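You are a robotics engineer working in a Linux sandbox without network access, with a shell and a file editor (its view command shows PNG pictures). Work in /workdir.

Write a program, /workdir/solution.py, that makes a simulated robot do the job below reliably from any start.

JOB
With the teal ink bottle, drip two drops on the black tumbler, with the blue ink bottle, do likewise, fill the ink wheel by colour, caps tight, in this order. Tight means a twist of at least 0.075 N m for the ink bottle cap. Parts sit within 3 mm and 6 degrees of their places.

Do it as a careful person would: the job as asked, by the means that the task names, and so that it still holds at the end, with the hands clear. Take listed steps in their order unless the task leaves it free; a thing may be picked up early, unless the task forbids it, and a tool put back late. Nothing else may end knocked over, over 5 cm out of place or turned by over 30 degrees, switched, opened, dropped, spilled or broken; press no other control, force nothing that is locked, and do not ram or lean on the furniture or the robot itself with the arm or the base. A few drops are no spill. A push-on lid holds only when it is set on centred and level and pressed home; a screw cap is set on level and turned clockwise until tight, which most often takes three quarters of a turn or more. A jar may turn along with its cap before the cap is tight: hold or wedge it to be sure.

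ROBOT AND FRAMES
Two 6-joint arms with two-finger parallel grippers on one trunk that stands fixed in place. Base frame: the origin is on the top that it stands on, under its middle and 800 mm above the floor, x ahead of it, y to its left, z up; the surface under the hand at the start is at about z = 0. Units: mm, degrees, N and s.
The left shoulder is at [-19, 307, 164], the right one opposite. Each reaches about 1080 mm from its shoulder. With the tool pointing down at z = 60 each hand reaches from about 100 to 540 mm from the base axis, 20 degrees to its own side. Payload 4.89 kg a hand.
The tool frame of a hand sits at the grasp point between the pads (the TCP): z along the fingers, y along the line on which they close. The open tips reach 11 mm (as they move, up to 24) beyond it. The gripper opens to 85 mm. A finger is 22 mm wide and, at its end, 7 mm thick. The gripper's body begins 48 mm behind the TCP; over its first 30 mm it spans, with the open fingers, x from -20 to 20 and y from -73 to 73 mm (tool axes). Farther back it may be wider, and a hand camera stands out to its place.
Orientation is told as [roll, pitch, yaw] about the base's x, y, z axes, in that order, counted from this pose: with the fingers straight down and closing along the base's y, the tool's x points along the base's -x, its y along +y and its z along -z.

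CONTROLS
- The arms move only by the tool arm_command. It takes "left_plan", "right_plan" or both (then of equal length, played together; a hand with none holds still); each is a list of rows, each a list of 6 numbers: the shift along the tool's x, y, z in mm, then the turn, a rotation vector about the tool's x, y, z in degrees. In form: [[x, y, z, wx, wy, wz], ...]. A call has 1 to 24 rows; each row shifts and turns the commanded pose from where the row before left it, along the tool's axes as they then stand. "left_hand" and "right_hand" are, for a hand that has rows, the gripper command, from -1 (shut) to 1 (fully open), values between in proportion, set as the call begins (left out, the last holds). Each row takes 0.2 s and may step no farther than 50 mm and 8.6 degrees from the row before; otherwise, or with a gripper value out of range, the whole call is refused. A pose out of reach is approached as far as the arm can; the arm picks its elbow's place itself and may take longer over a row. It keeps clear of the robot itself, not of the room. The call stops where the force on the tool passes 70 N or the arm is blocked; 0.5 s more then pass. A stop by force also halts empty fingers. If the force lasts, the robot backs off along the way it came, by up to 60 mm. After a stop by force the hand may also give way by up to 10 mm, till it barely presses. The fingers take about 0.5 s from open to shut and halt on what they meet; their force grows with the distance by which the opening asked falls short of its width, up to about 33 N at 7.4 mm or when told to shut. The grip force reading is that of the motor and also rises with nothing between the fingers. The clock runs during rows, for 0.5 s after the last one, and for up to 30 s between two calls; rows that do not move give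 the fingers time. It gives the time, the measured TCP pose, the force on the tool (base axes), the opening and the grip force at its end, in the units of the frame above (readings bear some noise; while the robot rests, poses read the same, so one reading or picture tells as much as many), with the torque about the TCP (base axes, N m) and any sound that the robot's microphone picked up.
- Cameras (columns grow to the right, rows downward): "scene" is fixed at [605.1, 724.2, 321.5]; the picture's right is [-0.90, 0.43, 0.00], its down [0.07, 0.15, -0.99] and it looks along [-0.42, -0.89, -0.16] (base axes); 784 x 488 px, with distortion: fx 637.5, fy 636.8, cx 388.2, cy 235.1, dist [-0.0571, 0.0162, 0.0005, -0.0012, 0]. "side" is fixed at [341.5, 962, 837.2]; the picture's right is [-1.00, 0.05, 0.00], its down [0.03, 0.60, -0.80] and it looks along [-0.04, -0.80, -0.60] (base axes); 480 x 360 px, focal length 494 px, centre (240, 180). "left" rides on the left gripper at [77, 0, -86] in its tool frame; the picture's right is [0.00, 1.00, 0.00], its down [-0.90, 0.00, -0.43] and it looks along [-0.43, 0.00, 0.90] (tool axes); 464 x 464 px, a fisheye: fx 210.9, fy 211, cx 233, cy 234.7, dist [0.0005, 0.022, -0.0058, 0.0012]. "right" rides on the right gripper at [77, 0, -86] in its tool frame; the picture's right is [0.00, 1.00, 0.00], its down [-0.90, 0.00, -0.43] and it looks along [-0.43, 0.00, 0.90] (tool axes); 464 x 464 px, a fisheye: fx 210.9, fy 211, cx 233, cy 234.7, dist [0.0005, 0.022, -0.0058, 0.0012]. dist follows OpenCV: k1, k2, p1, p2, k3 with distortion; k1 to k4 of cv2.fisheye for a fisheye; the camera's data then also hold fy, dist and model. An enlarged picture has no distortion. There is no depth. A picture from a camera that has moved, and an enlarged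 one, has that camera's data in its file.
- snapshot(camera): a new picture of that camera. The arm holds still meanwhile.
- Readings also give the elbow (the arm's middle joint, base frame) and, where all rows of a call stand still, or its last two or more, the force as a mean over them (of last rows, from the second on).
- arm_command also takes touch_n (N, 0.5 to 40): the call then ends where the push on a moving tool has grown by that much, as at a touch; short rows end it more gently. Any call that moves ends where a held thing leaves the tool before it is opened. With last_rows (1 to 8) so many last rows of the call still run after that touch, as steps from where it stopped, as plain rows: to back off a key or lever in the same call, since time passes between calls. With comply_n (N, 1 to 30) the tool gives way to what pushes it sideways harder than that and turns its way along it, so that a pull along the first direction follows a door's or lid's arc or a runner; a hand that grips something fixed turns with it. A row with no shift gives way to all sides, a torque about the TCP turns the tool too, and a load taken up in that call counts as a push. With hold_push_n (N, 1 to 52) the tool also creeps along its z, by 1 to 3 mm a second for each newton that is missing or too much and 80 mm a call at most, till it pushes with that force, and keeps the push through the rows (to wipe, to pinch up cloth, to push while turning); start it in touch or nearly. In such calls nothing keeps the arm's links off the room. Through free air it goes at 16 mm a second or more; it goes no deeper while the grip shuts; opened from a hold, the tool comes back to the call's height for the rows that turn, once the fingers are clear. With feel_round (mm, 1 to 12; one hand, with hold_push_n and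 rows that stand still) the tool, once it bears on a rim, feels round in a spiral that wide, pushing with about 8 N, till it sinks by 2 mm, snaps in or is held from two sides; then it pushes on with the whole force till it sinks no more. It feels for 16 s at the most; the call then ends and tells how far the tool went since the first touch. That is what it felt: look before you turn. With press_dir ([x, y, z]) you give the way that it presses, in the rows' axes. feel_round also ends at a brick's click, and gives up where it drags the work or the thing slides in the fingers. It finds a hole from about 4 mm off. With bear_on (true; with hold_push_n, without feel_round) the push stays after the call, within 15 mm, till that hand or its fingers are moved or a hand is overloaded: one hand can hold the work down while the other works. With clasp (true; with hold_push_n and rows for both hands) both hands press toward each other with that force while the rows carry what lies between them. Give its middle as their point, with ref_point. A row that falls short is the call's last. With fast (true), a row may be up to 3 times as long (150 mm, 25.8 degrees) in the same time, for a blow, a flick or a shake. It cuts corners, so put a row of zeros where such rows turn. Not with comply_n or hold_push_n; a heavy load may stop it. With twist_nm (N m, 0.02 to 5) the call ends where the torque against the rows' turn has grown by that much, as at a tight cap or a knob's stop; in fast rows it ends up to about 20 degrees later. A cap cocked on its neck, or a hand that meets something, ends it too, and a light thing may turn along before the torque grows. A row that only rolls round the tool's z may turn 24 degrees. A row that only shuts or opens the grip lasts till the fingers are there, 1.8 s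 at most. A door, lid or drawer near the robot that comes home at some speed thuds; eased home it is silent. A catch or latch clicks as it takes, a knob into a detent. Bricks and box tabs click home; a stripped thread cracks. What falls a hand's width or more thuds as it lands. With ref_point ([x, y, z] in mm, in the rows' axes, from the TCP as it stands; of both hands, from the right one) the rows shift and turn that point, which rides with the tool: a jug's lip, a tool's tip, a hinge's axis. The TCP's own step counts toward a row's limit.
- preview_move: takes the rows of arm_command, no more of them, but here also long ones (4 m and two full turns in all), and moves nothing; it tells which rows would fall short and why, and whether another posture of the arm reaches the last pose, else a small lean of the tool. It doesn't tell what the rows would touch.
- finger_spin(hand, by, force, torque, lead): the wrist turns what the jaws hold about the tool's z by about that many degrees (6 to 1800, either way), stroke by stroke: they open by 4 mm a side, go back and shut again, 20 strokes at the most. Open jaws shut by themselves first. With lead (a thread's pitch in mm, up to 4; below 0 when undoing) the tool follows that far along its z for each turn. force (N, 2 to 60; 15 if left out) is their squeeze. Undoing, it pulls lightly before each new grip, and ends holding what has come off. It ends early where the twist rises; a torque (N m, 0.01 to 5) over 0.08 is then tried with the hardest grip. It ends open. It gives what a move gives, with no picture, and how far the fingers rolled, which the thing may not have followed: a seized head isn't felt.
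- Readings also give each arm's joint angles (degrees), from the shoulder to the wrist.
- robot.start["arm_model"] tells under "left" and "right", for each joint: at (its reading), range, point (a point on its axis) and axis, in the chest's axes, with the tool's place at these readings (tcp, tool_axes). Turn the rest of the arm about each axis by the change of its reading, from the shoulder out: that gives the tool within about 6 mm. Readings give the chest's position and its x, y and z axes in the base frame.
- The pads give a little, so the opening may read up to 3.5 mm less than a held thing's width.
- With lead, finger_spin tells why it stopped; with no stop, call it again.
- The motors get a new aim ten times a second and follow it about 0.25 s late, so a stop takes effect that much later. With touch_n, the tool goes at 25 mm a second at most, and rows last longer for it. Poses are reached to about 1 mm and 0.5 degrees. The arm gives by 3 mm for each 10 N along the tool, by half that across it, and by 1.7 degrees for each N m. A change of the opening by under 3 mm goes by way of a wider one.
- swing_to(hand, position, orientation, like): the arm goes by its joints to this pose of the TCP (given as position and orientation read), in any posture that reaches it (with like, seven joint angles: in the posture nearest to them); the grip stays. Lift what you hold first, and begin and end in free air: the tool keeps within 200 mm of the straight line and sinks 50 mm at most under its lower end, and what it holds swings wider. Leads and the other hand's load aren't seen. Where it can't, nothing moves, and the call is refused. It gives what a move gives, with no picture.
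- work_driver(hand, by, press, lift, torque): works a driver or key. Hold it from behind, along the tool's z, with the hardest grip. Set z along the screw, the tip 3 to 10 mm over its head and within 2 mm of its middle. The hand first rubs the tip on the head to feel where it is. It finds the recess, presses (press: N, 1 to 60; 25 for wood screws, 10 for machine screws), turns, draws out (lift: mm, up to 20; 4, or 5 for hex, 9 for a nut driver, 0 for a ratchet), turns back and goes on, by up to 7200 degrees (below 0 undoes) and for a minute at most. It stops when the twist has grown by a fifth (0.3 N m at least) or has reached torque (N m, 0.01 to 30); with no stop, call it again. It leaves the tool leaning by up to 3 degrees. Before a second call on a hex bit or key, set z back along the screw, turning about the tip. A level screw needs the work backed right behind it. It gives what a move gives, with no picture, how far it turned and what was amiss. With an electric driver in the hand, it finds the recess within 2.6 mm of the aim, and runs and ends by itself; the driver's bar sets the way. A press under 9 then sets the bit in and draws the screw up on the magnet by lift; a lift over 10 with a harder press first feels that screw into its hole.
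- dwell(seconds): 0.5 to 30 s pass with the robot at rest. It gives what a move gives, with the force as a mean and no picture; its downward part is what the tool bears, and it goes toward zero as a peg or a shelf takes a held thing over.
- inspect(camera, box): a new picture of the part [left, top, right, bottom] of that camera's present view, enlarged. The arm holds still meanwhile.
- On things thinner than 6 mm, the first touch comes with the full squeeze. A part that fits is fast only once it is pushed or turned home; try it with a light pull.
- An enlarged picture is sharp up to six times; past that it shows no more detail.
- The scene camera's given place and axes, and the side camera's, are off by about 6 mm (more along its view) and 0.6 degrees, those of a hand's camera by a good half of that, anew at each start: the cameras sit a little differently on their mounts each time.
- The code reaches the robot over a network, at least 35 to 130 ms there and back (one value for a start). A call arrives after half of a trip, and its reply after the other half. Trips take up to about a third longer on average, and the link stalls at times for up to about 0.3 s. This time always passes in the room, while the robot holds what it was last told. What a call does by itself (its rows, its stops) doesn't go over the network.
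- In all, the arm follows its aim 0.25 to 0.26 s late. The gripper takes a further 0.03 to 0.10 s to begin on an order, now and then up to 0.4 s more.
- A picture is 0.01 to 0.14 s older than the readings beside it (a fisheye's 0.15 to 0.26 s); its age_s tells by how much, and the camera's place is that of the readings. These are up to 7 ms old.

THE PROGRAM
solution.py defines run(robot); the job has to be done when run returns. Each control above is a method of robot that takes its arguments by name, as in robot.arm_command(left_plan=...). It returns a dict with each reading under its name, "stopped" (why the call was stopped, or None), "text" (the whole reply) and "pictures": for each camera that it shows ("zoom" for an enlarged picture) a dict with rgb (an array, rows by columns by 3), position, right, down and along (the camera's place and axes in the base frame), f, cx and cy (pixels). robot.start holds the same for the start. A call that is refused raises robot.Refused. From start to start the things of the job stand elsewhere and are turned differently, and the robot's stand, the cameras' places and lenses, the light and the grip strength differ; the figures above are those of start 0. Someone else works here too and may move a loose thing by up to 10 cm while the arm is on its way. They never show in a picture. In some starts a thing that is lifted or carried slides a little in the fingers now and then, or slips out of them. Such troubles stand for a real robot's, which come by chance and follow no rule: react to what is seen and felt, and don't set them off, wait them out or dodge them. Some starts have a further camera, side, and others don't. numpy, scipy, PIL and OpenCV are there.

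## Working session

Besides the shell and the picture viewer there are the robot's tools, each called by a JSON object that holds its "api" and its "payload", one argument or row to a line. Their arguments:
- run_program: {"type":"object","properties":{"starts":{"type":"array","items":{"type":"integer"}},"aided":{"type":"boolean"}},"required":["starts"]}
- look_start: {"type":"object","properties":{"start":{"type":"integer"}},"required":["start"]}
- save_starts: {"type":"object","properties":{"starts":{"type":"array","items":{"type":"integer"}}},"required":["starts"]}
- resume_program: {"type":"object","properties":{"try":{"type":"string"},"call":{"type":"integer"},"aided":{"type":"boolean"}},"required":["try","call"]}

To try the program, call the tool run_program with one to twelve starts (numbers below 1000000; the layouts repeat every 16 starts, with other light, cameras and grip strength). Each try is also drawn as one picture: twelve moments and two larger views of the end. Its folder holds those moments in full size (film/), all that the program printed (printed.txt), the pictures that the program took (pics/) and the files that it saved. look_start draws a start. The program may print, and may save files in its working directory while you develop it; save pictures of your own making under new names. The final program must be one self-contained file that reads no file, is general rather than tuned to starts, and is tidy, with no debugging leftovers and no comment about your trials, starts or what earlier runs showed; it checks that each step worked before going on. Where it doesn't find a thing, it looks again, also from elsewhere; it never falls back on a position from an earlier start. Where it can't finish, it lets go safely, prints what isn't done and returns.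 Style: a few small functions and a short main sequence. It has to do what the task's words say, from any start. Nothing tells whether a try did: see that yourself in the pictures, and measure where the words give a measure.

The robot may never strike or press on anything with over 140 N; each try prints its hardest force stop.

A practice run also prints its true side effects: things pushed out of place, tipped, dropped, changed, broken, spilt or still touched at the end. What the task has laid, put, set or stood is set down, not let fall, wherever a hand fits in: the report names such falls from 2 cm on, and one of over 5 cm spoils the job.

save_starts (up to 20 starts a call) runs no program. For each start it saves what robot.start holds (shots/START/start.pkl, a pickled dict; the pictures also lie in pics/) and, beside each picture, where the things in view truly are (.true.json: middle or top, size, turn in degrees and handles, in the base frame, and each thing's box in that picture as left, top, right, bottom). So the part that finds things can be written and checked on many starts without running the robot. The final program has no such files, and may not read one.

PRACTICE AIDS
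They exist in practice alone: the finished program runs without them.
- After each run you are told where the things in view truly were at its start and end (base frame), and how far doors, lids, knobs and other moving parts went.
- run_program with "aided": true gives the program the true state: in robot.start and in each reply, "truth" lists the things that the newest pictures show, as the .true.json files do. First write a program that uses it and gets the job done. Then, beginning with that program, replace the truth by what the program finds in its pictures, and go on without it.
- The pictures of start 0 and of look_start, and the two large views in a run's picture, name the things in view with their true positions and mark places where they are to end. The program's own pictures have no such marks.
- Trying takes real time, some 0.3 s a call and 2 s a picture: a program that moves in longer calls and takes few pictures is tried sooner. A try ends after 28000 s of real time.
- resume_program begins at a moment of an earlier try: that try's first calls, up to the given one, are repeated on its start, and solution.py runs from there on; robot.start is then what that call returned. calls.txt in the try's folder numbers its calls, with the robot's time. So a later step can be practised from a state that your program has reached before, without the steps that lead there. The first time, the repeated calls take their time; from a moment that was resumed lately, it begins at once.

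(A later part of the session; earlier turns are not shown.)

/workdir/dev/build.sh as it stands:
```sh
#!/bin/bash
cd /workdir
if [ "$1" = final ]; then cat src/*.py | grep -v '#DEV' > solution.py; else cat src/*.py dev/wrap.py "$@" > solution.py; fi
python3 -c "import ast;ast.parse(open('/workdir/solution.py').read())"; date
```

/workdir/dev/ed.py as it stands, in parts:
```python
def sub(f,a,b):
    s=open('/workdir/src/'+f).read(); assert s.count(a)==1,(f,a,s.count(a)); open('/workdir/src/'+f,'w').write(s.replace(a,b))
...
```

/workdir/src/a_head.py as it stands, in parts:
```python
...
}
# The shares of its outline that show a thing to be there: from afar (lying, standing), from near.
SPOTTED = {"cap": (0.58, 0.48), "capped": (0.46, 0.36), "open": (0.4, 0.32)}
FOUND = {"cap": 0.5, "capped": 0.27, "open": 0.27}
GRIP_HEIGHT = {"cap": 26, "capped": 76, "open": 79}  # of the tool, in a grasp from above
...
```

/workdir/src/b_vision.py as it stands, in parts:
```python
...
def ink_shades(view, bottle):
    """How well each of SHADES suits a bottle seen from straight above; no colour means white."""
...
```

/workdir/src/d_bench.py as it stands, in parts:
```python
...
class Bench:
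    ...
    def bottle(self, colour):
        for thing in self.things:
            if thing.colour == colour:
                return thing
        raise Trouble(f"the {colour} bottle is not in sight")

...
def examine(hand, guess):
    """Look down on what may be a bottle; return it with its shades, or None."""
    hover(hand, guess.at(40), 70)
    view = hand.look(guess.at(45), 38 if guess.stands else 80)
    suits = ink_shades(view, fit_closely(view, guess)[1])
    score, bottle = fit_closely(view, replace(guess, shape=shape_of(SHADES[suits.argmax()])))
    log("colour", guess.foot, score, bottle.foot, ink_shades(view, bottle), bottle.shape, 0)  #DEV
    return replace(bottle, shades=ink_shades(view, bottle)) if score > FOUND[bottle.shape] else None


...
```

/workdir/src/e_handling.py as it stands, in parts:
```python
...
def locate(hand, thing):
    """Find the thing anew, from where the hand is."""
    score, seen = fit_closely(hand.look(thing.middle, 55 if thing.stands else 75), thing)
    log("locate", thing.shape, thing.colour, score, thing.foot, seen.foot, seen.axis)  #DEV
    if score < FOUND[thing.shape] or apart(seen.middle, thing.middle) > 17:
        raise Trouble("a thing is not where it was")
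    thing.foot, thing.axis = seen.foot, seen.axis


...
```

```bash
cd /workdir && cat dev/ed.py dev/off.py dev/sm.sh && python3 - <<'E'
exec(open('dev/ed.py').read())
sub(A,'''# The shares of its outline that show a thing to be there: from afar (lying, standing), from near.
''','''# The shares of its outline that show a (lying, standing) thing to be there, from afar and near.
''')
sub(A,'''FOUND = {"cap": 0.5, "capped": 0.27, "open": 0.27}''','''FOUND = {"cap": (0.4, 0.45), "capped": (0.32, 0.24), "open": (0.32, 0.27)}''')
sub(D,'''    return replace(bottle, shades=ink_shades(view, bottle)) if score > FOUND[bottle.shape] else None''','''    bottle.shades = ink_shades(view, bottle)
    return bottle if score > FOUND[bottle.shape][bottle.stands] else None''')
sub(E,'''score < FOUND[thing.shape] or''','''score < FOUND[thing.shape][thing.stands] or''')
E
python3 dev/mock.py
```

```text
def sub(f,a,b):
    s=open('/workdir/src/'+f).read(); assert s.count(a)==1,(f,a,s.count(a)); open('/workdir/src/'+f,'w').write(s.replace(a,b))
def cut(f,a,b,new):
    s=open('/workdir/src/'+f).read(); i=s.index(a); j=s.index(b,i+1) if b else len(s); open('/workdir/src/'+f,'w').write(s[:i]+new+s[j:])
A,B,C,D,E,F='a_head.py b_vision.py c_hand.py d_bench.py e_handling.py f_job.py'.split()
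import sys,glob,re,json,time
sys.path.insert(0,'/workdir/dev')
from cam import load
exec(''.join(open(f).read() for f in sorted(glob.glob('/workdir/src/*.py'))))
np.set_printoptions(suppress=True,linewidth=200,precision=2)
def log(*a): print(*[round(float(x), 2) if isinstance(x, (float, np.floating)) else x for x in a])
def mount_of(d):
    try: return np.load(d+'/mount.npy')[:6]
    except Exception: return np.array(re.findall(r'mount \[(.*?)\]',open(d+'/log.txt').read())[-1].split(),float)[:6]
def views_of(d,kind): return [View(dict(balanced(load(f)),name=f),mount_of(d)) for f in sorted(glob.glob(d+'/pics/*%s.png'%kind)) if '/000_' not in f]
def looks(d):
    "for each inspect call: (call, file, following log line, truth, last pose line)"
    files=sorted(glob.glob(d+'/pics/*zoom.png'),key=lambda f:int(f.split('/')[-1].split('_')[0]))
    L=open(d+'/log.txt').read().split('\n')
    try: T=dict(json.loads(l) for l in open(d+'/truth.jsonl'))
    except Exception: T={}
    out=[];pose=''
    for i,l in enumerate(L):
        m=re.match(r'  #(\d+) inspect',l)
        if m: out.append((int(m[1]),files[len(out)] if len(out)<len(files) else None,L[i+1],T.get(int(m[1]),[]),pose))
        elif ' t ' in l and l.startswith('  #'): pose=l
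    return out
def vecs(l): return [np.array(v.split(),float) for v in re.findall(r'\[([-\d. e]*?)\]',l)]
def view_of(d,f): return View(balanced(load(f)),mount_of(d))
#!/bin/bash
# summary of runs
for d in /workdir/runs/$1; do echo "== $(basename $d) $(grep -o ' t [0-9.]*' $d/log.txt | tail -1)"; awk '/^  #/{n=$1} /^blot/{printf "%s%s ",($2>0.15?"*":""),$3; if($2>0.07&&$2<0.25)printf "(%s) ",$2} /^seat/{printf "%s:%.0f ",substr($2,1,2),$3} /^cap /{printf "CAP%s:%.0f ",substr($2,1,1),$3} /^tight/{printf "T%s%s:%.0f ",substr($2,1,2),($3=="True"?"":"!"),$4} /^TROUBLE/{printf "\n   %s %s\n",n,substr($0,9,70)} /^check/{printf "%s ",$3} END{print ""}' $d/log.txt; done
Done.
586.5999999999995 286
Trouble: force
Trouble: force
Done.
587.5999999999997 291
Trouble: force
Trouble: force
Trouble: force
Done.
633.9999999999993 306
Trouble: force
Trouble: force
Trouble: force
Trouble: force
Not done: tightening the yellow cap, tightening the green cap, tightening the teal cap, tightening the blue cap, tightening the purple cap, tightening the pink cap, tightening the white cap
529.0 259
Trouble: force
Trouble: force
Trouble: force
Trouble: force
Not done: tightening the red cap, tightening the orange cap, tightening the yellow cap, tightening the green cap, tightening the teal cap, tightening the blue cap, tightening the purple cap, tightening the pink cap, tightening the white cap
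405.8000000000002 200
Trouble: force
Trouble: force
Trouble: force
Trouble: force
Not done: tightening the red cap, tightening the orange cap, tightening the yellow cap, tightening the green cap, tightening the teal cap, tightening the blue cap, tightening the purple cap, tightening the pink cap, tightening the white cap
413.2000000000003 199
```

```bash
cd /workdir && dev/build.sh
```

```text
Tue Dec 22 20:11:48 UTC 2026
```

{"api": "run_program", "payload": {
  "starts": [39,45,49,58,52,55,61,67],
  "aided": true
}}

```text
start 39: the program ran to its end; ended at 646 s after 379 calls; force stops 0; side effects: none; picture: runs/032_start39/film.png
truly, at the start (base frame, mm): teal ink bottle middle [211.0, -204.0, 43.0], turned -68.0 degrees; black tumbler middle [350.0, 135.0, 96.0], turned 0.0 degrees; blue ink bottle middle [207.0, -263.0, 43.0], turned -64.0 degrees; red ink bottle middle [291.0, -146.0, 43.0], turned 134.0 degrees; orange ink bottle middle [400.0, -348.0, 43.0], turned -63.0 degrees; yellow ink bottle middle [264.0, -220.0, 43.0], turned -86.0 degrees; green ink bottle middle [325.0, -329.0, 43.0], turned -64.0 degrees; purple ink bottle middle [152.0, -339.0, 43.0], turned -71.0 degrees; pink ink bottle middle [189.0, -410.0, 43.0], turned -124.0 degrees; white ink bottle middle [193.0, -124.0, 43.0], turned -85.0 degrees; ink bottle cap middle [161.0, -180.0, 17.0], turned -87.0 degrees; ink bottle cap middle [156.0, -244.0, 17.0], turned -83.0 degrees; ink bottle cap middle [299.0, -397.0, 73.0], turned -106.0 degrees; ink bottle cap middle [325.0, -329.0, 73.0], turned -64.0 degrees; ink bottle cap middle [400.0, -348.0, 73.0], turned -63.0 degrees; ink bottle cap middle [291.0, -146.0, 73.0], turned 134.0 degrees
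truly, at the end (base frame, mm): teal ink bottle middle [471.0, -221.0, 55.0], turned -146.0 degrees; black tumbler middle [350.0, 134.0, 96.0], turned 0.0 degrees; blue ink bottle middle [446.0, -251.0, 55.0], turned -48.0 degrees; red ink bottle middle [374.0, -164.0, 55.0], turned 160.0 degrees; orange ink bottle middle [408.0, -145.0, 55.0], turned -93.0 degrees; yellow ink bottle middle [446.0, -152.0, 55.0], turned -90.0 degrees; green ink bottle middle [471.0, -182.0, 55.0], turned -152.0 degrees; purple ink bottle middle [408.0, -257.0, 55.0], turned -69.0 degrees; pink ink bottle middle [374.0, -238.0, 55.0], turned -4.0 degrees; white ink bottle middle [361.0, -201.0, 55.0], turned -91.0 degrees; ink bottle cap middle [471.0, -221.0, 85.0], turned 80.0 degrees; ink bottle cap middle [446.0, -251.0, 85.0], turned 140.0 degrees; ink bottle cap middle [361.0, -201.0, 85.0], turned -91.0 degrees; ink bottle cap middle [374.0, -238.0, 85.0], turned -4.0 degrees; ink bottle cap middle [374.0, -164.0, 85.0], turned 160.0 degrees; ink bottle cap middle [408.0, -257.0, 85.0], turned -69.0 degrees
truly, parts that move: drive socket turns from 0 (shut) to 360 (open) degrees: 573.7 at the start, 573.7 to 3268.1 on the way, 3268.1 at the end
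Done.

start 45: the program ran to its end; ended at 713 s after 417 calls; force stops 0; side effects: none; picture: runs/032_start45/film.png
truly, at the start (base frame, mm): teal ink bottle middle [208.0, -203.0, 43.0], turned -69.0 degrees; black tumbler middle [350.0, 135.0, 96.0], turned 0.0 degrees; blue ink bottle middle [245.0, -273.0, 43.0], turned 71.0 degrees; red ink bottle middle [285.0, -165.0, 43.0], turned 113.0 degrees; orange ink bottle middle [264.0, -219.0, 43.0], turned -79.0 degrees; yellow ink bottle middle [294.0, -274.0, 43.0], turned -92.0 degrees; green ink bottle middle [422.0, -329.0, 43.0], turned 163.0 degrees; purple ink bottle middle [217.0, -331.0, 43.0], turned -67.0 degrees; pink ink bottle middle [176.0, -394.0, 43.0], turned 95.0 degrees; white ink bottle middle [194.0, -87.0, 43.0], turned -57.0 degrees; ink bottle cap middle [158.0, -179.0, 17.0], turned -87.0 degrees; ink bottle cap middle [162.0, -233.0, 17.0], turned -90.0 degrees; alcohol spray bottle trigger middle [649.0, -550.0, 180.0], turned to -0.0 degrees (shut 0.0, open 20.0); white tumbler middle [675.0, -439.0, 285.0], turned -90.0 degrees; pink foam arm middle [675.0, -435.0, 175.0], turned -90.0 degrees; heat gun switch middle [368.0, -563.0, 49.0], slid to 0.0 (shut 0.0, open 16.0)
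truly, at the end (base frame, mm): teal ink bottle middle [470.0, -220.0, 55.0], turned 147.0 degrees; black tumbler middle [350.0, 134.0, 96.0], turned 0.0 degrees; blue ink bottle middle [445.0, -249.0, 55.0], turned 100.0 degrees; red ink bottle middle [372.0, -164.0, 55.0], turned 143.0 degrees; orange ink bottle middle [407.0, -144.0, 55.0], turned -79.0 degrees; yellow ink bottle middle [444.0, -151.0, 55.0], turned -112.0 degrees; green ink bottle middle [470.0, -180.0, 55.0], turned 93.0 degrees; purple ink bottle middle [406.0, -255.0, 55.0], turned -48.0 degrees; pink ink bottle middle [176.0, -394.0, 43.0], turned 95.0 degrees; white ink bottle middle [359.0, -199.0, 55.0], turned -57.0 degrees; ink bottle cap middle [158.0, -179.0, 17.0], turned -87.0 degrees; ink bottle cap middle [162.0, -233.0, 17.0], turned -90.0 degrees; ink bottle cap middle [176.0, -394.0, 73.0], turned 95.0 degrees; ink bottle cap middle [299.0, -397.0, 73.0], turned -106.0 degrees; gold ink bottle middle [299.0, -397.0, 43.0], turned -106.0 degrees; heat gun middle [396.0, -520.0, 28.0], turned 60.0 degrees
truly, parts that move: alcohol spray bottle trigger turns from 0 (shut) to 20 (open) degrees: -0 at the start, -0 to -0 on the way, -0 at the end; heat gun switch slides from 0 (shut) to 16 (open) mm: 0 at the start, 0 to 0 on the way, 0 at the end; drive socket turns from 0 (shut) to 360 (open) degrees: 375.7 at the start, 375.7 to 7960.4 on the way, 7960.4 at the end; dial turns from 0 (shut) to 355 (open) degrees: 0 at the start, 0 to 0 on the way, 0 at the end
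Trouble: stopped in row 8 (left hand): the held thing left the tool; the commanded pose is now the measured one
Trouble: something is in the way of the fingers
Trouble: something is in the way of the fingers
Trouble: something is in the way of the fingers
Not done: seating the pink bottle, tightening the red cap, tightening the orange cap, tightening the yellow cap, tightening the green cap, tightening the teal cap, tightening the blue cap, tightening the purple cap, tightening the pink cap, tightening the white cap

start 49: the program ran to its end; ended at 655 s after 403 calls; force stops 0; side effects: none; picture: runs/032_start49/film.png
truly, at the start (base frame, mm): teal ink bottle middle [226.0, -184.0, 43.0], turned -64.0 degrees; black tumbler middle [350.0, 135.0, 96.0], turned 0.0 degrees; blue ink bottle middle [212.0, -242.0, 43.0], turned -76.0 degrees; red ink bottle middle [305.0, -138.0, 43.0], turned 169.0 degrees; orange ink bottle middle [290.0, -211.0, 43.0], turned -80.0 degrees; yellow ink bottle middle [347.0, -312.0, 43.0], turned -107.0 degrees; green ink bottle middle [419.0, -337.0, 43.0], turned -70.0 degrees; purple ink bottle middle [237.0, -315.0, 43.0], turned -82.0 degrees; pink ink bottle middle [163.0, -322.0, 43.0], turned -93.0 degrees; white ink bottle middle [192.0, -119.0, 43.0], turned -79.0 degrees; ink bottle cap middle [174.0, -164.0, 17.0], turned -83.0 degrees; ink bottle cap middle [166.0, -212.0, 17.0], turned -96.0 degrees; lid middle [535.0, -180.0, 83.0], turned -65.0 degrees; dial middle [550.0, -120.0, 48.0], turned to 0.0 degrees (shut 0.0, open 355.0); ink bottle cap middle [237.0, -315.0, 73.0], turned -82.0 degrees; kitchen timer middle [550.0, -120.0, 17.0], turned -90.0 degrees
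truly, at the end (base frame, mm): teal ink bottle middle [470.0, -221.0, 55.0], turned -161.0 degrees; black tumbler middle [350.0, 134.0, 96.0], turned -180.0 degrees; blue ink bottle middle [445.0, -251.0, 55.0], turned -52.0 degrees; red ink bottle middle [373.0, -165.0, 55.0], turned -156.0 degrees; orange ink bottle middle [408.0, -145.0, 55.0], turned -83.0 degrees; yellow ink bottle middle [446.0, -152.0, 55.0], turned -128.0 degrees; green ink bottle middle [471.0, -182.0, 55.0], turned -69.0 degrees; purple ink bottle middle [407.0, -257.0, 55.0], turned -83.0 degrees; pink ink bottle middle [373.0, -238.0, 55.0], turned -16.0 degrees; white ink bottle middle [360.0, -201.0, 55.0], turned -85.0 degrees; ink bottle cap middle [445.0, -251.0, 85.0], turned 142.0 degrees; ink bottle cap middle [470.0, -221.0, 85.0], turned 49.0 degrees; ink bottle cap middle [360.0, -201.0, 85.0], turned -85.0 degrees; ink bottle cap middle [373.0, -165.0, 85.0], turned -156.0 degrees; ink bottle cap middle [373.0, -238.0, 85.0], turned -16.0 degrees; ink bottle cap middle [407.0, -257.0, 85.0], turned -83.0 degrees
truly, parts that move: dial turns from 0 (shut) to 355 (open) degrees: 0 at the start, 0 to 0 on the way, 0 at the end; drive socket turns from 0 (shut) to 360 (open) degrees: 3029.3 at the start, 3029.3 to 3490.6 on the way, 3490.6 at the end
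Done.

start 58: the program ran to its end; ended at 736 s after 434 calls; force stops 0; side effects: none; picture: runs/032_start58/film.png
truly, at the start (base frame, mm): teal ink bottle middle [211.0, -201.0, 43.0], turned -71.0 degrees; black tumbler middle [350.0, 135.0, 96.0], turned 0.0 degrees; blue ink bottle middle [227.0, -276.0, 43.0], turned -69.0 degrees; red ink bottle middle [279.0, -148.0, 43.0], turned -98.0 degrees; orange ink bottle middle [390.0, -333.0, 43.0], turned -44.0 degrees; yellow ink bottle middle [294.0, -239.0, 43.0], turned -122.0 degrees; green ink bottle middle [321.0, -343.0, 43.0], turned 80.0 degrees; purple ink bottle middle [157.0, -302.0, 43.0], turned -97.0 degrees; pink ink bottle middle [187.0, -413.0, 43.0], turned -103.0 degrees; white ink bottle middle [187.0, -132.0, 43.0], turned -86.0 degrees; ink bottle cap middle [162.0, -175.0, 17.0], turned -90.0 degrees; ink bottle cap middle [178.0, -253.0, 17.0], turned -88.0 degrees; lid middle [535.0, -180.0, 83.0], turned -65.0 degrees; dial middle [550.0, -120.0, 48.0], turned to 0.0 degrees (shut 0.0, open 355.0); turner arm middle [350.0, 245.0, 96.0], turned 0.0 degrees; ink bottle cap middle [157.0, -302.0, 73.0], turned -97.0 degrees
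truly, at the end (base frame, mm): teal ink bottle middle [471.0, -221.0, 55.0], turned -158.0 degrees; black tumbler middle [350.0, 134.0, 96.0], turned 1.0 degrees; blue ink bottle middle [446.0, -251.0, 55.0], turned -38.0 degrees; red ink bottle middle [374.0, -165.0, 55.0], turned -69.0 degrees; orange ink bottle middle [408.0, -145.0, 55.0], turned -75.0 degrees; yellow ink bottle middle [446.0, -152.0, 55.0], turned -122.0 degrees; green ink bottle middle [471.0, -182.0, 55.0], turned 158.0 degrees; purple ink bottle middle [408.0, -257.0, 55.0], turned -137.0 degrees; pink ink bottle middle [374.0, -238.0, 55.0], turned 21.0 degrees; white ink bottle middle [360.0, -201.0, 55.0], turned -90.0 degrees; ink bottle cap middle [471.0, -221.0, 85.0], turned 161.0 degrees; ink bottle cap middle [446.0, -251.0, 85.0], turned 139.0 degrees; ink bottle cap middle [360.0, -201.0, 85.0], turned -90.0 degrees; ink bottle cap middle [374.0, -238.0, 85.0], turned 21.0 degrees; ink bottle cap middle [374.0, -165.0, 85.0], turned -69.0 degrees; ink bottle cap middle [408.0, -257.0, 85.0], turned -137.0 degrees
truly, parts that move: dial turns from 0 (shut) to 355 (open) degrees: 0 at the start, 0 to 0 on the way, 0 at the end; drive socket turns from 0 (shut) to 360 (open) degrees: 322.7 at the start, 322.7 to 7233.4 on the way, 7233.4 at the end
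Trouble: a thing has slipped in the fingers
Trouble: stopped in row 8 (left hand): the held thing left the tool; the commanded pose is now the measured one
Done.

start 52: the program ran to its end; ended at 627 s after 378 calls; force stops 0; side effects: none; picture: runs/032_start52/film.png
truly, at the start (base frame, mm): teal ink bottle middle [234.0, -192.0, 43.0], turned 78.0 degrees; black tumbler middle [350.0, 135.0, 96.0], turned 0.0 degrees; blue ink bottle middle [216.0, -271.0, 43.0], turned 101.0 degrees; red ink bottle middle [283.0, -180.0, 43.0], turned -91.0 degrees; orange ink bottle middle [273.0, -247.0, 43.0], turned -70.0 degrees; yellow ink bottle middle [280.0, -330.0, 43.0], turned -169.0 degrees; green ink bottle middle [335.0, -333.0, 43.0], turned 28.0 degrees; purple ink bottle middle [162.0, -320.0, 43.0], turned -80.0 degrees; pink ink bottle middle [213.0, -410.0, 43.0], turned 53.0 degrees; white ink bottle middle [215.0, -142.0, 43.0], turned -111.0 degrees; ink bottle cap middle [162.0, -175.0, 17.0], turned -90.0 degrees; ink bottle cap middle [163.0, -250.0, 17.0], turned -96.0 degrees; ink bottle cap middle [280.0, -330.0, 73.0], turned -169.0 degrees; ink bottle cap middle [273.0, -247.0, 73.0], turned -70.0 degrees; ink bottle cap middle [162.0, -320.0, 73.0], turned -80.0 degrees; ink bottle cap middle [335.0, -333.0, 73.0], turned 28.0 degrees
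truly, at the end (base frame, mm): teal ink bottle middle [471.0, -221.0, 55.0], turned -10.0 degrees; black tumbler middle [350.0, 134.0, 96.0], turned 0.0 degrees; blue ink bottle middle [446.0, -251.0, 55.0], turned 129.0 degrees; red ink bottle middle [374.0, -165.0, 55.0], turned -62.0 degrees; orange ink bottle middle [408.0, -145.0, 55.0], turned -72.0 degrees; yellow ink bottle middle [446.0, -152.0, 55.0], turned 168.0 degrees; green ink bottle middle [471.0, -182.0, 55.0], turned 109.0 degrees; purple ink bottle middle [407.0, -258.0, 55.0], turned -90.0 degrees; pink ink bottle middle [373.0, -238.0, 55.0], turned 120.0 degrees; white ink bottle middle [360.0, -201.0, 55.0], turned -107.0 degrees; ink bottle cap middle [471.0, -221.0, 85.0], turned 58.0 degrees; ink bottle cap middle [446.0, -251.0, 85.0], turned 125.0 degrees; ink bottle cap middle [360.0, -201.0, 85.0], turned -107.0 degrees; ink bottle cap middle [374.0, -165.0, 85.0], turned -62.0 degrees; ink bottle cap middle [373.0, -238.0, 85.0], turned 120.0 degrees; ink bottle cap middle [408.0, -145.0, 85.0], turned -72.0 degrees
truly, parts that move: drive socket turns from 0 (shut) to 360 (open) degrees: 318.8 at the start, 318.8 to 3202.1 on the way, 3202.1 at the end
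Done.

start 55: the program ran to its end; ended at 687 s after 387 calls; force stops 0; side effects: none; picture: runs/032_start55/film.png
truly, at the start (base frame, mm): teal ink bottle middle [211.0, -204.0, 43.0], turned -68.0 degrees; black tumbler middle [350.0, 135.0, 96.0], turned 0.0 degrees; blue ink bottle middle [207.0, -263.0, 43.0], turned -64.0 degrees; red ink bottle middle [291.0, -146.0, 43.0], turned 134.0 degrees; orange ink bottle middle [400.0, -348.0, 43.0], turned -63.0 degrees; yellow ink bottle middle [264.0, -220.0, 43.0], turned -86.0 degrees; green ink bottle middle [325.0, -329.0, 43.0], turned -64.0 degrees; purple ink bottle middle [152.0, -339.0, 43.0], turned -71.0 degrees; pink ink bottle middle [189.0, -410.0, 43.0], turned -124.0 degrees; white ink bottle middle [193.0, -124.0, 43.0], turned -85.0 degrees; ink bottle cap middle [161.0, -180.0, 17.0], turned -87.0 degrees; ink bottle cap middle [156.0, -244.0, 17.0], turned -83.0 degrees; ink bottle cap middle [152.0, -339.0, 73.0], turned -71.0 degrees; ink bottle cap middle [325.0, -329.0, 73.0], turned -64.0 degrees; ink bottle cap middle [264.0, -220.0, 73.0], turned -86.0 degrees; ink bottle cap middle [189.0, -410.0, 73.0], turned -124.0 degrees
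truly, at the end (base frame, mm): teal ink bottle middle [470.0, -221.0, 55.0], turned -147.0 degrees; black tumbler middle [350.0, 134.0, 96.0], turned 179.0 degrees; blue ink bottle middle [446.0, -251.0, 55.0], turned -45.0 degrees; red ink bottle middle [373.0, -164.0, 55.0], turned 149.0 degrees; orange ink bottle middle [407.0, -145.0, 55.0], turned -91.0 degrees; yellow ink bottle middle [446.0, -152.0, 55.0], turned -91.0 degrees; green ink bottle middle [471.0, -182.0, 55.0], turned -150.0 degrees; purple ink bottle middle [407.0, -257.0, 55.0], turned -71.0 degrees; pink ink bottle middle [373.0, -238.0, 55.0], turned -1.0 degrees; white ink bottle middle [360.0, -201.0, 55.0], turned -91.0 degrees; ink bottle cap middle [470.0, -221.0, 85.0], turned 74.0 degrees; ink bottle cap middle [446.0, -251.0, 85.0], turned 141.0 degrees; ink bottle cap middle [360.0, -201.0, 85.0], turned -91.0 degrees; ink bottle cap middle [373.0, -164.0, 85.0], turned 149.0 degrees; ink bottle cap middle [373.0, -238.0, 85.0], turned -1.0 degrees; ink bottle cap middle [407.0, -145.0, 85.0], turned -91.0 degrees
truly, parts that move: drive socket turns from 0 (shut) to 360 (open) degrees: 588.2 at the start, 588.2 to 3533.5 on the way, 3533.5 at the end; dial turns from 0 (shut) to 355 (open) degrees: 0 at the start, 0 to 0 on the way, 0 at the end
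Done.

start 61: the program ran to its end; ended at 606 s after 339 calls; force stops 0; side effects: none; picture: runs/032_start61/film.png
truly, at the start (base frame, mm): teal ink bottle middle [208.0, -203.0, 43.0], turned -69.0 degrees; black tumbler middle [350.0, 135.0, 96.0], turned 0.0 degrees; blue ink bottle middle [245.0, -273.0, 43.0], turned 71.0 degrees; red ink bottle middle [285.0, -165.0, 43.0], turned 113.0 degrees; orange ink bottle middle [264.0, -219.0, 43.0], turned -79.0 degrees; yellow ink bottle middle [294.0, -274.0, 43.0], turned -92.0 degrees; green ink bottle middle [422.0, -329.0, 43.0], turned 163.0 degrees; purple ink bottle middle [217.0, -331.0, 43.0], turned -67.0 degrees; pink ink bottle middle [176.0, -394.0, 43.0], turned 95.0 degrees; white ink bottle middle [194.0, -87.0, 43.0], turned -57.0 degrees; ink bottle cap middle [158.0, -179.0, 17.0], turned -87.0 degrees; ink bottle cap middle [162.0, -233.0, 17.0], turned -90.0 degrees; lid middle [535.0, -180.0, 83.0], turned -65.0 degrees; dial middle [550.0, -120.0, 48.0], turned to 0.0 degrees (shut 0.0, open 355.0); ink bottle cap middle [299.0, -397.0, 73.0], turned -106.0 degrees; kitchen timer middle [550.0, -120.0, 17.0], turned -90.0 degrees
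truly, at the end (base frame, mm): teal ink bottle middle [470.0, -219.0, 55.0], turned -171.0 degrees; black tumbler middle [350.0, 134.0, 96.0], turned -180.0 degrees; blue ink bottle middle [445.0, -249.0, 55.0], turned 102.0 degrees; red ink bottle middle [372.0, -164.0, 55.0], turned 143.0 degrees; orange ink bottle middle [405.0, -145.0, 55.0], turned -79.0 degrees; yellow ink bottle middle [445.0, -151.0, 55.0], turned -112.0 degrees; green ink bottle middle [470.0, -180.0, 55.0], turned 92.0 degrees; purple ink bottle middle [406.0, -256.0, 55.0], turned -47.0 degrees; pink ink bottle middle [176.0, -394.0, 43.0], turned 95.0 degrees; white ink bottle middle [358.0, -200.0, 55.0], turned -57.0 degrees; ink bottle cap middle [158.0, -179.0, 17.0], turned -87.0 degrees; ink bottle cap middle [162.0, -233.0, 17.0], turned -90.0 degrees; ink bottle cap middle [176.0, -394.0, 73.0], turned 95.0 degrees; ink bottle cap middle [299.0, -397.0, 73.0], turned -106.0 degrees; gold ink bottle middle [299.0, -397.0, 43.0], turned -106.0 degrees; heat gun middle [396.0, -520.0, 28.0], turned 60.0 degrees
truly, parts that move: dial turns from 0 (shut) to 355 (open) degrees: 0 at the start, 0 to 0 on the way, 0 at the end; drive socket turns from 0 (shut) to 360 (open) degrees: 366.1 at the start, 366.1 to 8604.5 on the way, 8604.5 at the end
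Trouble: something is in the way of the fingers
Trouble: something is in the way of the fingers
Trouble: something is in the way of the fingers
Trouble: something is in the way of the fingers
Not done: seating the pink bottle, tightening the red cap, tightening the orange cap, tightening the yellow cap, tightening the green cap, tightening the teal cap, tightening the blue cap, tightening the purple cap, tightening the pink cap, tightening the white cap

start 67: the program ran to its end; ended at 598 s after 347 calls; force stops 0; side effects: none; picture: runs/032_start67/film.png
truly, at the start (base frame, mm): teal ink bottle middle [211.0, -201.0, 43.0], turned -71.0 degrees; black tumbler middle [350.0, 135.0, 96.0], turned 0.0 degrees; blue ink bottle middle [229.0, -267.0, 43.0], turned 103.0 degrees; red ink bottle middle [285.0, -148.0, 43.0], turned -112.0 degrees; orange ink bottle middle [380.0, -323.0, 43.0], turned -82.0 degrees; yellow ink bottle middle [302.0, -270.0, 43.0], turned -87.0 degrees; green ink bottle middle [256.0, -326.0, 43.0], turned -86.0 degrees; purple ink bottle middle [201.0, -318.0, 43.0], turned -85.0 degrees; pink ink bottle middle [186.0, -387.0, 43.0], turned -52.0 degrees; white ink bottle middle [183.0, -105.0, 43.0], turned -110.0 degrees; ink bottle cap middle [162.0, -175.0, 17.0], turned -90.0 degrees; ink bottle cap middle [162.0, -243.0, 17.0], turned -93.0 degrees; ink bottle cap middle [201.0, -318.0, 73.0], turned -85.0 degrees; ink bottle cap middle [256.0, -326.0, 73.0], turned -86.0 degrees; ink bottle cap middle [186.0, -387.0, 73.0], turned -52.0 degrees; ink bottle cap middle [302.0, -270.0, 73.0], turned -87.0 degrees
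truly, at the end (base frame, mm): teal ink bottle middle [471.0, -219.0, 55.0], turned -161.0 degrees; black tumbler middle [350.0, 134.0, 96.0], turned 0.0 degrees; blue ink bottle middle [445.0, -249.0, 55.0], turned 130.0 degrees; red ink bottle middle [373.0, -162.0, 55.0], turned -82.0 degrees; orange ink bottle middle [406.0, -143.0, 55.0], turned -112.0 degrees; yellow ink bottle middle [444.0, -150.0, 55.0], turned -87.0 degrees; green ink bottle middle [470.0, -180.0, 55.0], turned -157.0 degrees; purple ink bottle middle [407.0, -256.0, 55.0], turned -126.0 degrees; pink ink bottle middle [373.0, -236.0, 55.0], turned 56.0 degrees; white ink bottle middle [360.0, -199.0, 55.0], turned -110.0 degrees; ink bottle cap middle [471.0, -219.0, 86.0], turned -65.0 degrees; ink bottle cap middle [332.0, -224.0, 17.0], turned -22.0 degrees; ink bottle cap middle [360.0, -199.0, 85.0], turned -110.0 degrees; ink bottle cap middle [373.0, -236.0, 85.0], turned 56.0 degrees; ink bottle cap middle [373.0, -162.0, 85.0], turned -82.0 degrees; ink bottle cap middle [407.0, -256.0, 85.0], turned -126.0 degrees
truly, parts that move: drive socket turns from 0 (shut) to 360 (open) degrees: 566.5 at the start, 566.5 to 8808.5 on the way, 8808.5 at the end
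Trouble: stopped in row 8 (left hand): the held thing left the tool; the commanded pose is now the measured one
Trouble: no loose cap is in sight
Trouble: no loose cap is in sight
Trouble: no loose cap is in sight
Not done: tightening the red cap, tightening the orange cap, tightening the yellow cap, tightening the green cap, tightening the teal cap, tightening the blue cap, tightening the purple cap, tightening the pink cap, tightening the white cap
```

```bash
cd /workdir; dev/sm.sh '032_*'; grep -n -B12 'TROUBLE' runs/032_start61/log.txt | cut -c1-220 | head -40
```

```text
== 032_start39  t 645.5
6.2 6.6 *9.9 *12.8 6.2 5.9 *8.8 *12.7 te:0 bl:-0 wh:-0 re:0 ye:0 gr:0 pu:0 or:-0 pi:0 CAPt:10 CAPb:10 Tre:0 Tor:0 Tye:0 Tgr:0 Tte:0 Tbl:0 Tpu:0 Tpi:0 Twh:0 
== 032_start45  t 713.4

   #66 stopped in row 8 (left hand): the held thing left the tool; the comman
6.1 6.2 7.5 7.8 *9.3 *12.0 
   #202 something is in the way of the fingers

   #239 something is in the way of the fingers
6.6 6.5 *9.2 11.9 12.3 13.0 *14.8 te:-0 bl:0 wh:-0 re:0 or:11 ye:-0 gr:0 pu:-0 
   #415 something is in the way of the fingers

== 032_start49  t 655.1
6.3 6.1 *8.2 11.0 10.8 *13.4 6.4 6.1 *8.3 11.1 11.0 *12.7 te:-0 bl:-0 wh:-0 re:-0 or:-0 ye:-0 pu:0 pi:-0 gr:0 CAPt:17 CAPt:17 CAPt:17 CAPt:17 CAPt:17 CAPt:10 CAPb:10 Tre:0 Tor:0 Tye:0 Tgr:0 Tte:0 Tbl:0 Tpu:0 Tpi:0 Twh:0 
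== 032_start52  t 627.0
7.8 7.9 *11.1 *14.9 7.9 7.9 *11.5 *14.3 te:0 bl:-0 wh:-0 re:-0 or:-0 pu:-0 ye:-0 gr:-0 pi:11 CAPt:16 CAPt:16 CAPt:10 CAPb:17 CAPb:16 CAPb:10 Tre:0 Tor:-0 Tye:0 Tgr:0 Tte:0 Tbl:0 Tpu:0 Tpi:0 Twh:0 
== 032_start55  t 687.1
8.3 8.0 *11.4 *14.2 8.0 7.9 *10.9 *14.2 te:2 bl:0 wh:-0 re:0 ye:0 gr:-0 pu:-0 or:-0 pi:-0 CAPt:10 CAPb:10 Tre:0 Tor:0 Tye:0 Tgr:0 Tte:0 Tbl:0 Tpu:0 Tpi:0 Twh:0 
== 032_start58  t 735.9
4.8 4.8 7.7 8.1 *10.8 *13.6 4.9 5.1 7.9 (0.13) *7.6 10.7 10.4 *14.0 te:-0 bl:2 wh:0 re:-0 ye:-0 pu:11 or:0 gr:-1 pi:-0 
   #285 a thing has slipped in the fingers
CAPt:10 
   #323 stopped in row 8 (left hand): the held thing left the tool; the comman
CAPb:10 Tre:0 Tor:0 Tye:0 Tgr:0 Tte:0 Tbl:0 Tpu:0 Tpi:0 Twh:0 
== 032_start61  t 605.8
7.5 7.4 *12.1 *17.2 
   #107 something is in the way of the fingers

   #142 something is in the way of the fingers
*7.9 12.4 11.9 *16.8 te:12 bl:-0 wh:0 re:-0 or:-0 ye:-0 gr:0 pu:0 
   #311 something is in the way of the fingers

   #337 something is in the way of the fingers

== 032_start67  t 598.2
5.9 6.5 *8.3 10.3 11.0 *13.1 5.6 6.0 *7.6 10.5 10.4 *12.9 te:0 bl:-0 wh:-0 re:0 ye:-0 pu:0 or:-0 gr:-0 pi:-0 
   #279 stopped in row 8 (left hand): the held thing left the tool; the comman
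CAPt:10 
   #310 no loose cap is in sight

   #327 no loose cap is in sight

   #345 no loose cap is in sight

134-  #97 arm_c plan=10 t 165.1 [195.4 -19.9 100.9] [ -0.1   0.  -19.7] F [ 0.6 -0.2 -0.1] M 0.02 w 14.6 g 43.9 q7 36.2  
135-  #98 arm_c plan=2 t 166.1 [197.2 -20.3 101.6] [ -0.1   0.  -19.7] F [ 0.2 -0.4 -0.2] M 0.04 w 14.6 g 43.8 q7 36.1  
136-  #99 arm_c plan=7 touch_n=3 t 167.9 [197.4 -20.6  78.9] [ -0.1   0.  -19.7] F [-0.2  0.3  2.2] M 0.03 w 14.6 g 43.8 q7 36.1 STOP stopped in row 6 (left hand): the force on the tool changed by as much as was asked; t
137-  #100 arm_c plan=1 hand=30.6 t 168.9 [197.4 -20.6  78.8] [ -0.1   0.  -19.7] F [-0.5 -0.9 -0.1] M -0.01 w 30.1 g 0.1 q7 36.1  
138-  #101 arm_c plan=4 t 170.3 [197.7 -20.1 135.3] [ -0.1   0.  -19.7] F [-0.5  1.1 -0.7] M 0.03 w 30.1 g 0.1 q7 36.0  
139-  #102 arm_c plan=2 hand=46.0 t 171.3 [197.5 -20.8 135.3] [ -0.1   0.  -20.2] F [0.2 0.  0.7] M -0.02 w 46.4 g 0.1 q7 35.5  
140-  #103 inspect
141-locate open blue 0.53 [197.3  -20.58   0.  ] [196.97 -19.74   0.  ] [0. 0. 1.]
142-  #104 arm_c plan=11 t 174.5 [201.  -22.2 124.5] [  0.9  70.1 -19.1] F [0.6 0.2 0.4] M 0.0 w 46.4 g 0.1 q7 8.7  
143-  #105 arm_c plan=2 t 175.4 [202.  -20.6 114. ] [  1.   70.1 -19.1] F [-0.3  0.4  0.5] M 0.01 w 46.4 g 0.0 q7 8.6  
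144-  #106 arm_c plan=2 t 176.4 [202.  -21.4 114.2] [  1.   70.1 -19.1] F [-0.3  0.1 -0.3] M -0.02 w 46.4 g 0.0 q7 8.7  
145-  #107 arm_c plan=18 touch_n=5 t 179.8 [202.1 -21.7  55.4] [  1.   70.1 -19. ] F [ 0.6 -0.3 -0.2] M -0.03 w 46.4 g 0.0 q7 8.7 STOP stopped in row 14 (left hand): the force on the tool changed by as much as was asked;
146:TROUBLE something is in the way of the fingers
--
191-  #132 arm_c plan=5 t 235.7 [197.9 -21.2 101.4] [  0.1   0.  -20.3] F [ 0.3  0.2 -0.1] M 0.03 w 14.8 g 43.4 q7 35.6  
192-  #133 arm_c plan=2 t 236.7 [199.  -21.3 101.3] [  0.1   0.  -20.3] F [ 0.6  0.6 -0.2] M 0.01 w 14.8 g 43.6 q7 35.5  
193-  #134 arm_c plan=7 touch_n=3 t 238.6 [200.  -21.6  79.6] [  0.1   0.  -20.3] F [ 0.4 -0.3 -0.1] M 0.01 w 14.8 g 43.7 q7 35.4 STOP stopped in row 7 (left hand): the force on the tool changed by as much as was asked; 
194-  #135 arm_c plan=1 hand=30.8 t 239.6 [200.  -21.6  79.5] [  0.1   0.  -20.3] F [0.3 1.2 0.1] M 0.0 w 30.5 g 0.0 q7 35.4  
195-  #136 arm_c plan=4 t 240.9 [199.7 -21.3 135.4] [  0.1   0.  -20.3] F [ 0.3  0.1 -1.1] M 0.02 w 30.5 g 0.0 q7 35.4  
196-  #137 arm_c plan=2 hand=46.0 t 241.9 [197.2 -21.4 134.1] [  0.1   0.  -20.3] F [-0.1  0.2  0.2] M 0.0 w 46.5 g 0.0 q7 35.6  
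197-  #138 inspect
198-locate open blue 0.5 [197.3  -20.58   0.  ] [197.98 -20.4    0.  ] [0. 0. 1.]
199-  #139 arm_c plan=11 t 245.1 [203.7 -21.9 126.1] [ -0.3  69.9 -19.7] F [0.  0.8 0.2] M 0.0 w 46.5 g 0.1 q7 8.4  
200-  #140 arm_c plan=2 t 246.1 [201.9 -21.5 113.1] [ -0.2  70.  -19.7] F [ 0.9 -0.4 -0.3] M -0.03 w 46.5 g 0.0 q7 8.5  
201-  #141 arm_c plan=2 t 247.1 [202.9 -22.8 114.4] [ -0.2  69.9 -19.7] F [1.  1.  0.4] M -0.02 w 46.5 g 0.0 q7 8.5  
202-  #142 arm_c plan=18 touch_n=5 t 250.7 [202.2 -22.5  50.5] [ -0.2  69.9 -19.7] F [0.2 0.6 0.7] M 0.01 w 46.5 g 0.0 q7 8.5 STOP stopped in row 15 (left hand): the force on the tool changed by as much as was asked; the
203:TROUBLE something is in the way of the fingers
--
411-wheel 0.43 [ 416.45 -200.51   20.11] [0.51 0.6  0.65 0.53 0.   1.18 1.06 0.38 0.41]
412-  #303 arm_c plan=7 t 518.0 [ 406.9 -256.2  119.4] [  0.    0.1 -30.2] F [-0.2 -0.3 -0.4] M 0.0 w 22.1 g 44.1 q7 22.5  
413-  #304 arm_c plan=9 touch_n=9 t 520.3 [ 406.2 -256.6   88.9] [  0.    0.1 -30.2] F [-0.8 -0.3  0.8] M 0.02 w 22.1 g 43.9 q7 22.5 STOP stopped in row 9 (left hand): the force on the tool changed by as much as was aske
414-seat purple 0.0
415-  #305 arm_c plan=1 hand=29.1 t 521.3 [ 406.1 -256.5   88.8] [  0.    0.1 -30.2] F [-0.2  0.1  0.6] M 0.04 w 29.4 g 0.1 q7 22.5  
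416-  #306 arm_c plan=19 t 525.6 [ 203.1 -321.2  199.4] [-0.1  0.  70. ] F [0.8 0.1 0.5] M 0.01 w 29.4 g 0.1 q7 138.9  
417-  #307 inspect
418-locate capped pink 0.41 [ 176.76 -394.27    0.  ] [ 176.71 -394.58    0.  ] [0. 0. 1.]
419-  #308 arm_c plan=24 hand=35.0 t 531.4 [ 185.  -372.4  193.3] [  0.  -13.7 -94.8] F [0.1 0.7 0.7] M 0.02 w 35.6 g 0.1 q7 -24.5  
420-  #309 arm_c plan=15 hand=35.0 t 535.0 [ 176.4 -394.5  135.2] [   0.1  -20.  -170.1] F [ 0.7 -0.4  0.5] M -0.02 w 35.6 g 0.1 q7 -104.2  
421-  #310 arm_c plan=2 t 536.0 [ 176.2 -394.5  118. ] [   0.1  -20.  -170.1] F [-0.2 -0.3  0. ] M 0.02 w 35.6 g 0.0 q7 -104.2  
422-  #311 arm_c plan=10 touch_n=5 t 538.0 [ 177.  -395.4   91.2] [   0.1  -20.  -170.1] F [0.5 0.2 0.1] M -0.01 w 35.6 g 0.1 q7 -104.2  
```

```bash
cd /workdir && cat dev/zoom.py dev/show.py; ls runs/032_start61 runs/032_start61/film | head -40; sed -n '105,108p;309,312p' runs/032_start61/calls.txt | cut -c1-400; grep -n 'guess' runs/032_start67/log.txt | tail -52 | cut -c1-120
```

```text
exec(open('/workdir/dev/off.py').read())
ims=[]
for a in sys.argv[1:]:
    r,ns=a.split(':'); d=glob.glob('/workdir/runs/'+r)[0]; L={l[0]:l for l in looks(d)}
    for n in ns.split(','):
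        im=cv2.resize(cv2.imread(L[int(n)][1]),(330,330),interpolation=cv2.INTER_AREA); cv2.putText(im,d[-2:]+' #'+n,(3,14),0,0.5,(0,0,255)); ims.append(im)
k=min(4,len(ims))
while len(ims)%k: ims.append(ims[0]*0)
cv2.imwrite('/workdir/view/a.png',np.vstack([np.hstack(ims[i:i+k]) for i in range(0,len(ims),k)]))
import sys,json,re,glob
# show.py run from to [name regex]: log lines with truth of named things
d=glob.glob('/workdir/runs/'+sys.argv[1])[0]; a,b=int(sys.argv[2]),int(sys.argv[3]); pat=sys.argv[4] if len(sys.argv)>4 else None
T={}
try: T=dict(json.loads(l) for l in open(d+'/truth.jsonl'))
except Exception: pass
n=0
for l in open(d+'/log.txt'):
    m=re.match(r'  #(\d+)',l)
    if m: n=int(m[1])
    if a<=n<=b and not l.startswith('guess'):
        l=re.sub(r'\s+',' ',l).replace('[ ','[').replace(' ]',']').replace('arm_c ','').replace('stopped in row','r').replace('(left hand): the','')
        l=re.sub(r' q7 \S+','',l)
        if 'STOP' in l: l=l[:l.index('STOP')+(110 if 'feel' in l else 24)]
        x=''
        if m and pat and ' t ' in l:
            p=[float(v) for v in re.search(r' t \S+ \[(.*?)\]',l)[1].split()]
            x=[(*map(int,t['centre']),int(t['yaw']),t['tilt']) for t in T.get(n,[]) if re.search(pat,t['name']) and (t['name']!='ink bottle cap' or abs(t['centre'][0]-p[0])+abs(t['centre'][1]-p[1])<16)]
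        print(l.strip(),str(x).replace(' ','') if x else '')
runs/032_start61:
calls.txt
film
film.png
log.txt
pics
printed.txt
solution.py
truth.jsonl

runs/032_start61/film:
00_0s.png
01_25s.png
02_68s.png
03_91s.png
04_117s.png
05_155s.png
06_207s.png
07_262s.png
08_327s.png
09_406s.png
10_501s.png
11_606s.png
105 175.4 s arm_command
106 176.4 s arm_command
107 179.8 s arm_command
108 180.8 s arm_command
309 535.0 s arm_command
310 536.0 s arm_command
311 538.0 s arm_command
312 539.0 s arm_command
45:guess -0.02 capped [ 398.75 -275.      0.  ] [0. 0. 1.]
375:guess 0.32 cap [ 162.5  -173.75    0.  ] [0. 0. 1.]
376:guess 0.25 capped [ 300.   -396.25    0.  ] [0. 0. 1.]
377:guess 0.05 open [ 499.7  -374.43   14.2 ] [-0.26 -0.97  0.  ]
378:guess 0.04 open [ 346.25 -442.5     0.  ] [0. 0. 1.]
379:guess -0.03 open [ 390. -395.    0.] [0. 0. 1.]
380:guess -0.05 open [ 180.   -516.25    0.  ] [0. 0. 1.]
381:guess -0.05 open [ 522.5 -155.     0. ] [0. 0. 1.]
382:guess -0.06 open [ 330.   -226.25    0.  ] [0. 0. 1.]
383:guess -0.06 capped [360. 110.   0.] [0. 0. 1.]
384:guess -0.07 open [ 538.75 -392.5     0.  ] [0. 0. 1.]
385:guess -0.07 open [ 110.   -358.75    0.  ] [0. 0. 1.]
386:guess -0.09 open [ 403.75 -275.      0.  ] [0. 0. 1.]
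387:guess -0.09 open [ 115. -430.    0.] [0. 0. 1.]
388:guess -0.1 open [ 175.18 -563.28   14.2 ] [0.97 0.26 0.  ]
389:guess -0.1 open [ 526.25 -200.      0.  ] [0. 0. 1.]
390:guess -0.11 open [ 518.75 -127.5     0.  ] [0. 0. 1.]
391:guess -0.11 capped [ 517.5 -227.5    0. ] [0. 0. 1.]
429:guess 0.24 capped [ 300.   -396.25    0.  ] [0. 0. 1.]
430:guess 0.06 open [ 478.06 -396.04   14.2 ] [-0. -1.  0.]
431:guess 0.04 open [ 393.75 -387.5     0.  ] [0. 0. 1.]
432:guess 0.01 open [ 560.66 -391.34   14.2 ] [-0. -1.  0.]
433:guess 0.01 open [ 347.5  -443.75    0.  ] [0. 0. 1.]
434:guess -0.01 open [ 537.5 -392.5    0. ] [0. 0. 1.]
435:guess -0.03 open [ 110. -360.    0.] [0. 0. 1.]
436:guess -0.04 cap [ 327.5  -226.25    0.  ] [0. 0. 1.]
437:guess -0.05 open [ 516.25 -232.5     0.  ] [0. 0. 1.]
438:guess -0.07 open [ 521.25 -155.      0.  ] [0. 0. 1.]
439:guess -0.08 capped [360.    96.25   0.  ] [0. 0. 1.]
440:guess -0.09 open [ 396.25 -280.      0.  ] [0. 0. 1.]
441:guess -0.09 open [ 518.75 -128.75    0.  ] [0. 0. 1.]
442:guess -0.09 capped [ 511.25 -180.      0.  ] [0. 0. 1.]
443:guess -0.1 open [ 112.5  -438.75    0.  ] [0. 0. 1.]
444:guess -0.1 open [ 518.75 -270.      0.  ] [0. 0. 1.]
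445:guess -0.11 capped [360.    71.25   0.  ] [0. 0. 1.]
467:guess 0.26 capped [ 300.   -396.25    0.  ] [0. 0. 1.]
468:guess 0.06 open [ 478.75 -411.25    0.  ] [0. 0. 1.]
469:guess 0.02 open [ 348.75 -441.25    0.  ] [0. 0. 1.]
470:guess -0.0 open [ 395.   -386.25    0.  ] [0. 0. 1.]
471:guess -0.02 open [ 538.75 -385.      0.  ] [0. 0. 1.]
472:guess -0.04 open [ 563.59 -378.22   14.2 ] [-0. -1.  0.]
473:guess -0.06 open [ 544.2  -257.24   14.2 ] [-0.97  0.26  0.  ]
474:guess -0.07 open [ 521.25 -200.      0.  ] [0. 0. 1.]
475:guess -0.07 open [ 366.25 -416.25    0.  ] [0. 0. 1.]
476:guess -0.07 open [ 340.   -218.75    0.  ] [0. 0. 1.]
477:guess -0.08 open [ 520.   -126.25    0.  ] [0. 0. 1.]
478:guess -0.09 open [ 122.5  -371.25    0.  ] [0. 0. 1.]
479:guess -0.09 open [ 525.  -152.5    0. ] [0. 0. 1.]
480:guess -0.1 open [ 123.75 -451.25    0.  ] [0. 0. 1.]
481:guess -0.1 open [ 110. -355.    0.] [0. 0. 1.]
482:guess -0.11 open [346.25  83.75   0.  ] [0. 0. 1.]
483:guess -0.11 open [ 480.   -153.75    0.  ] [0. 0. 1.]
```

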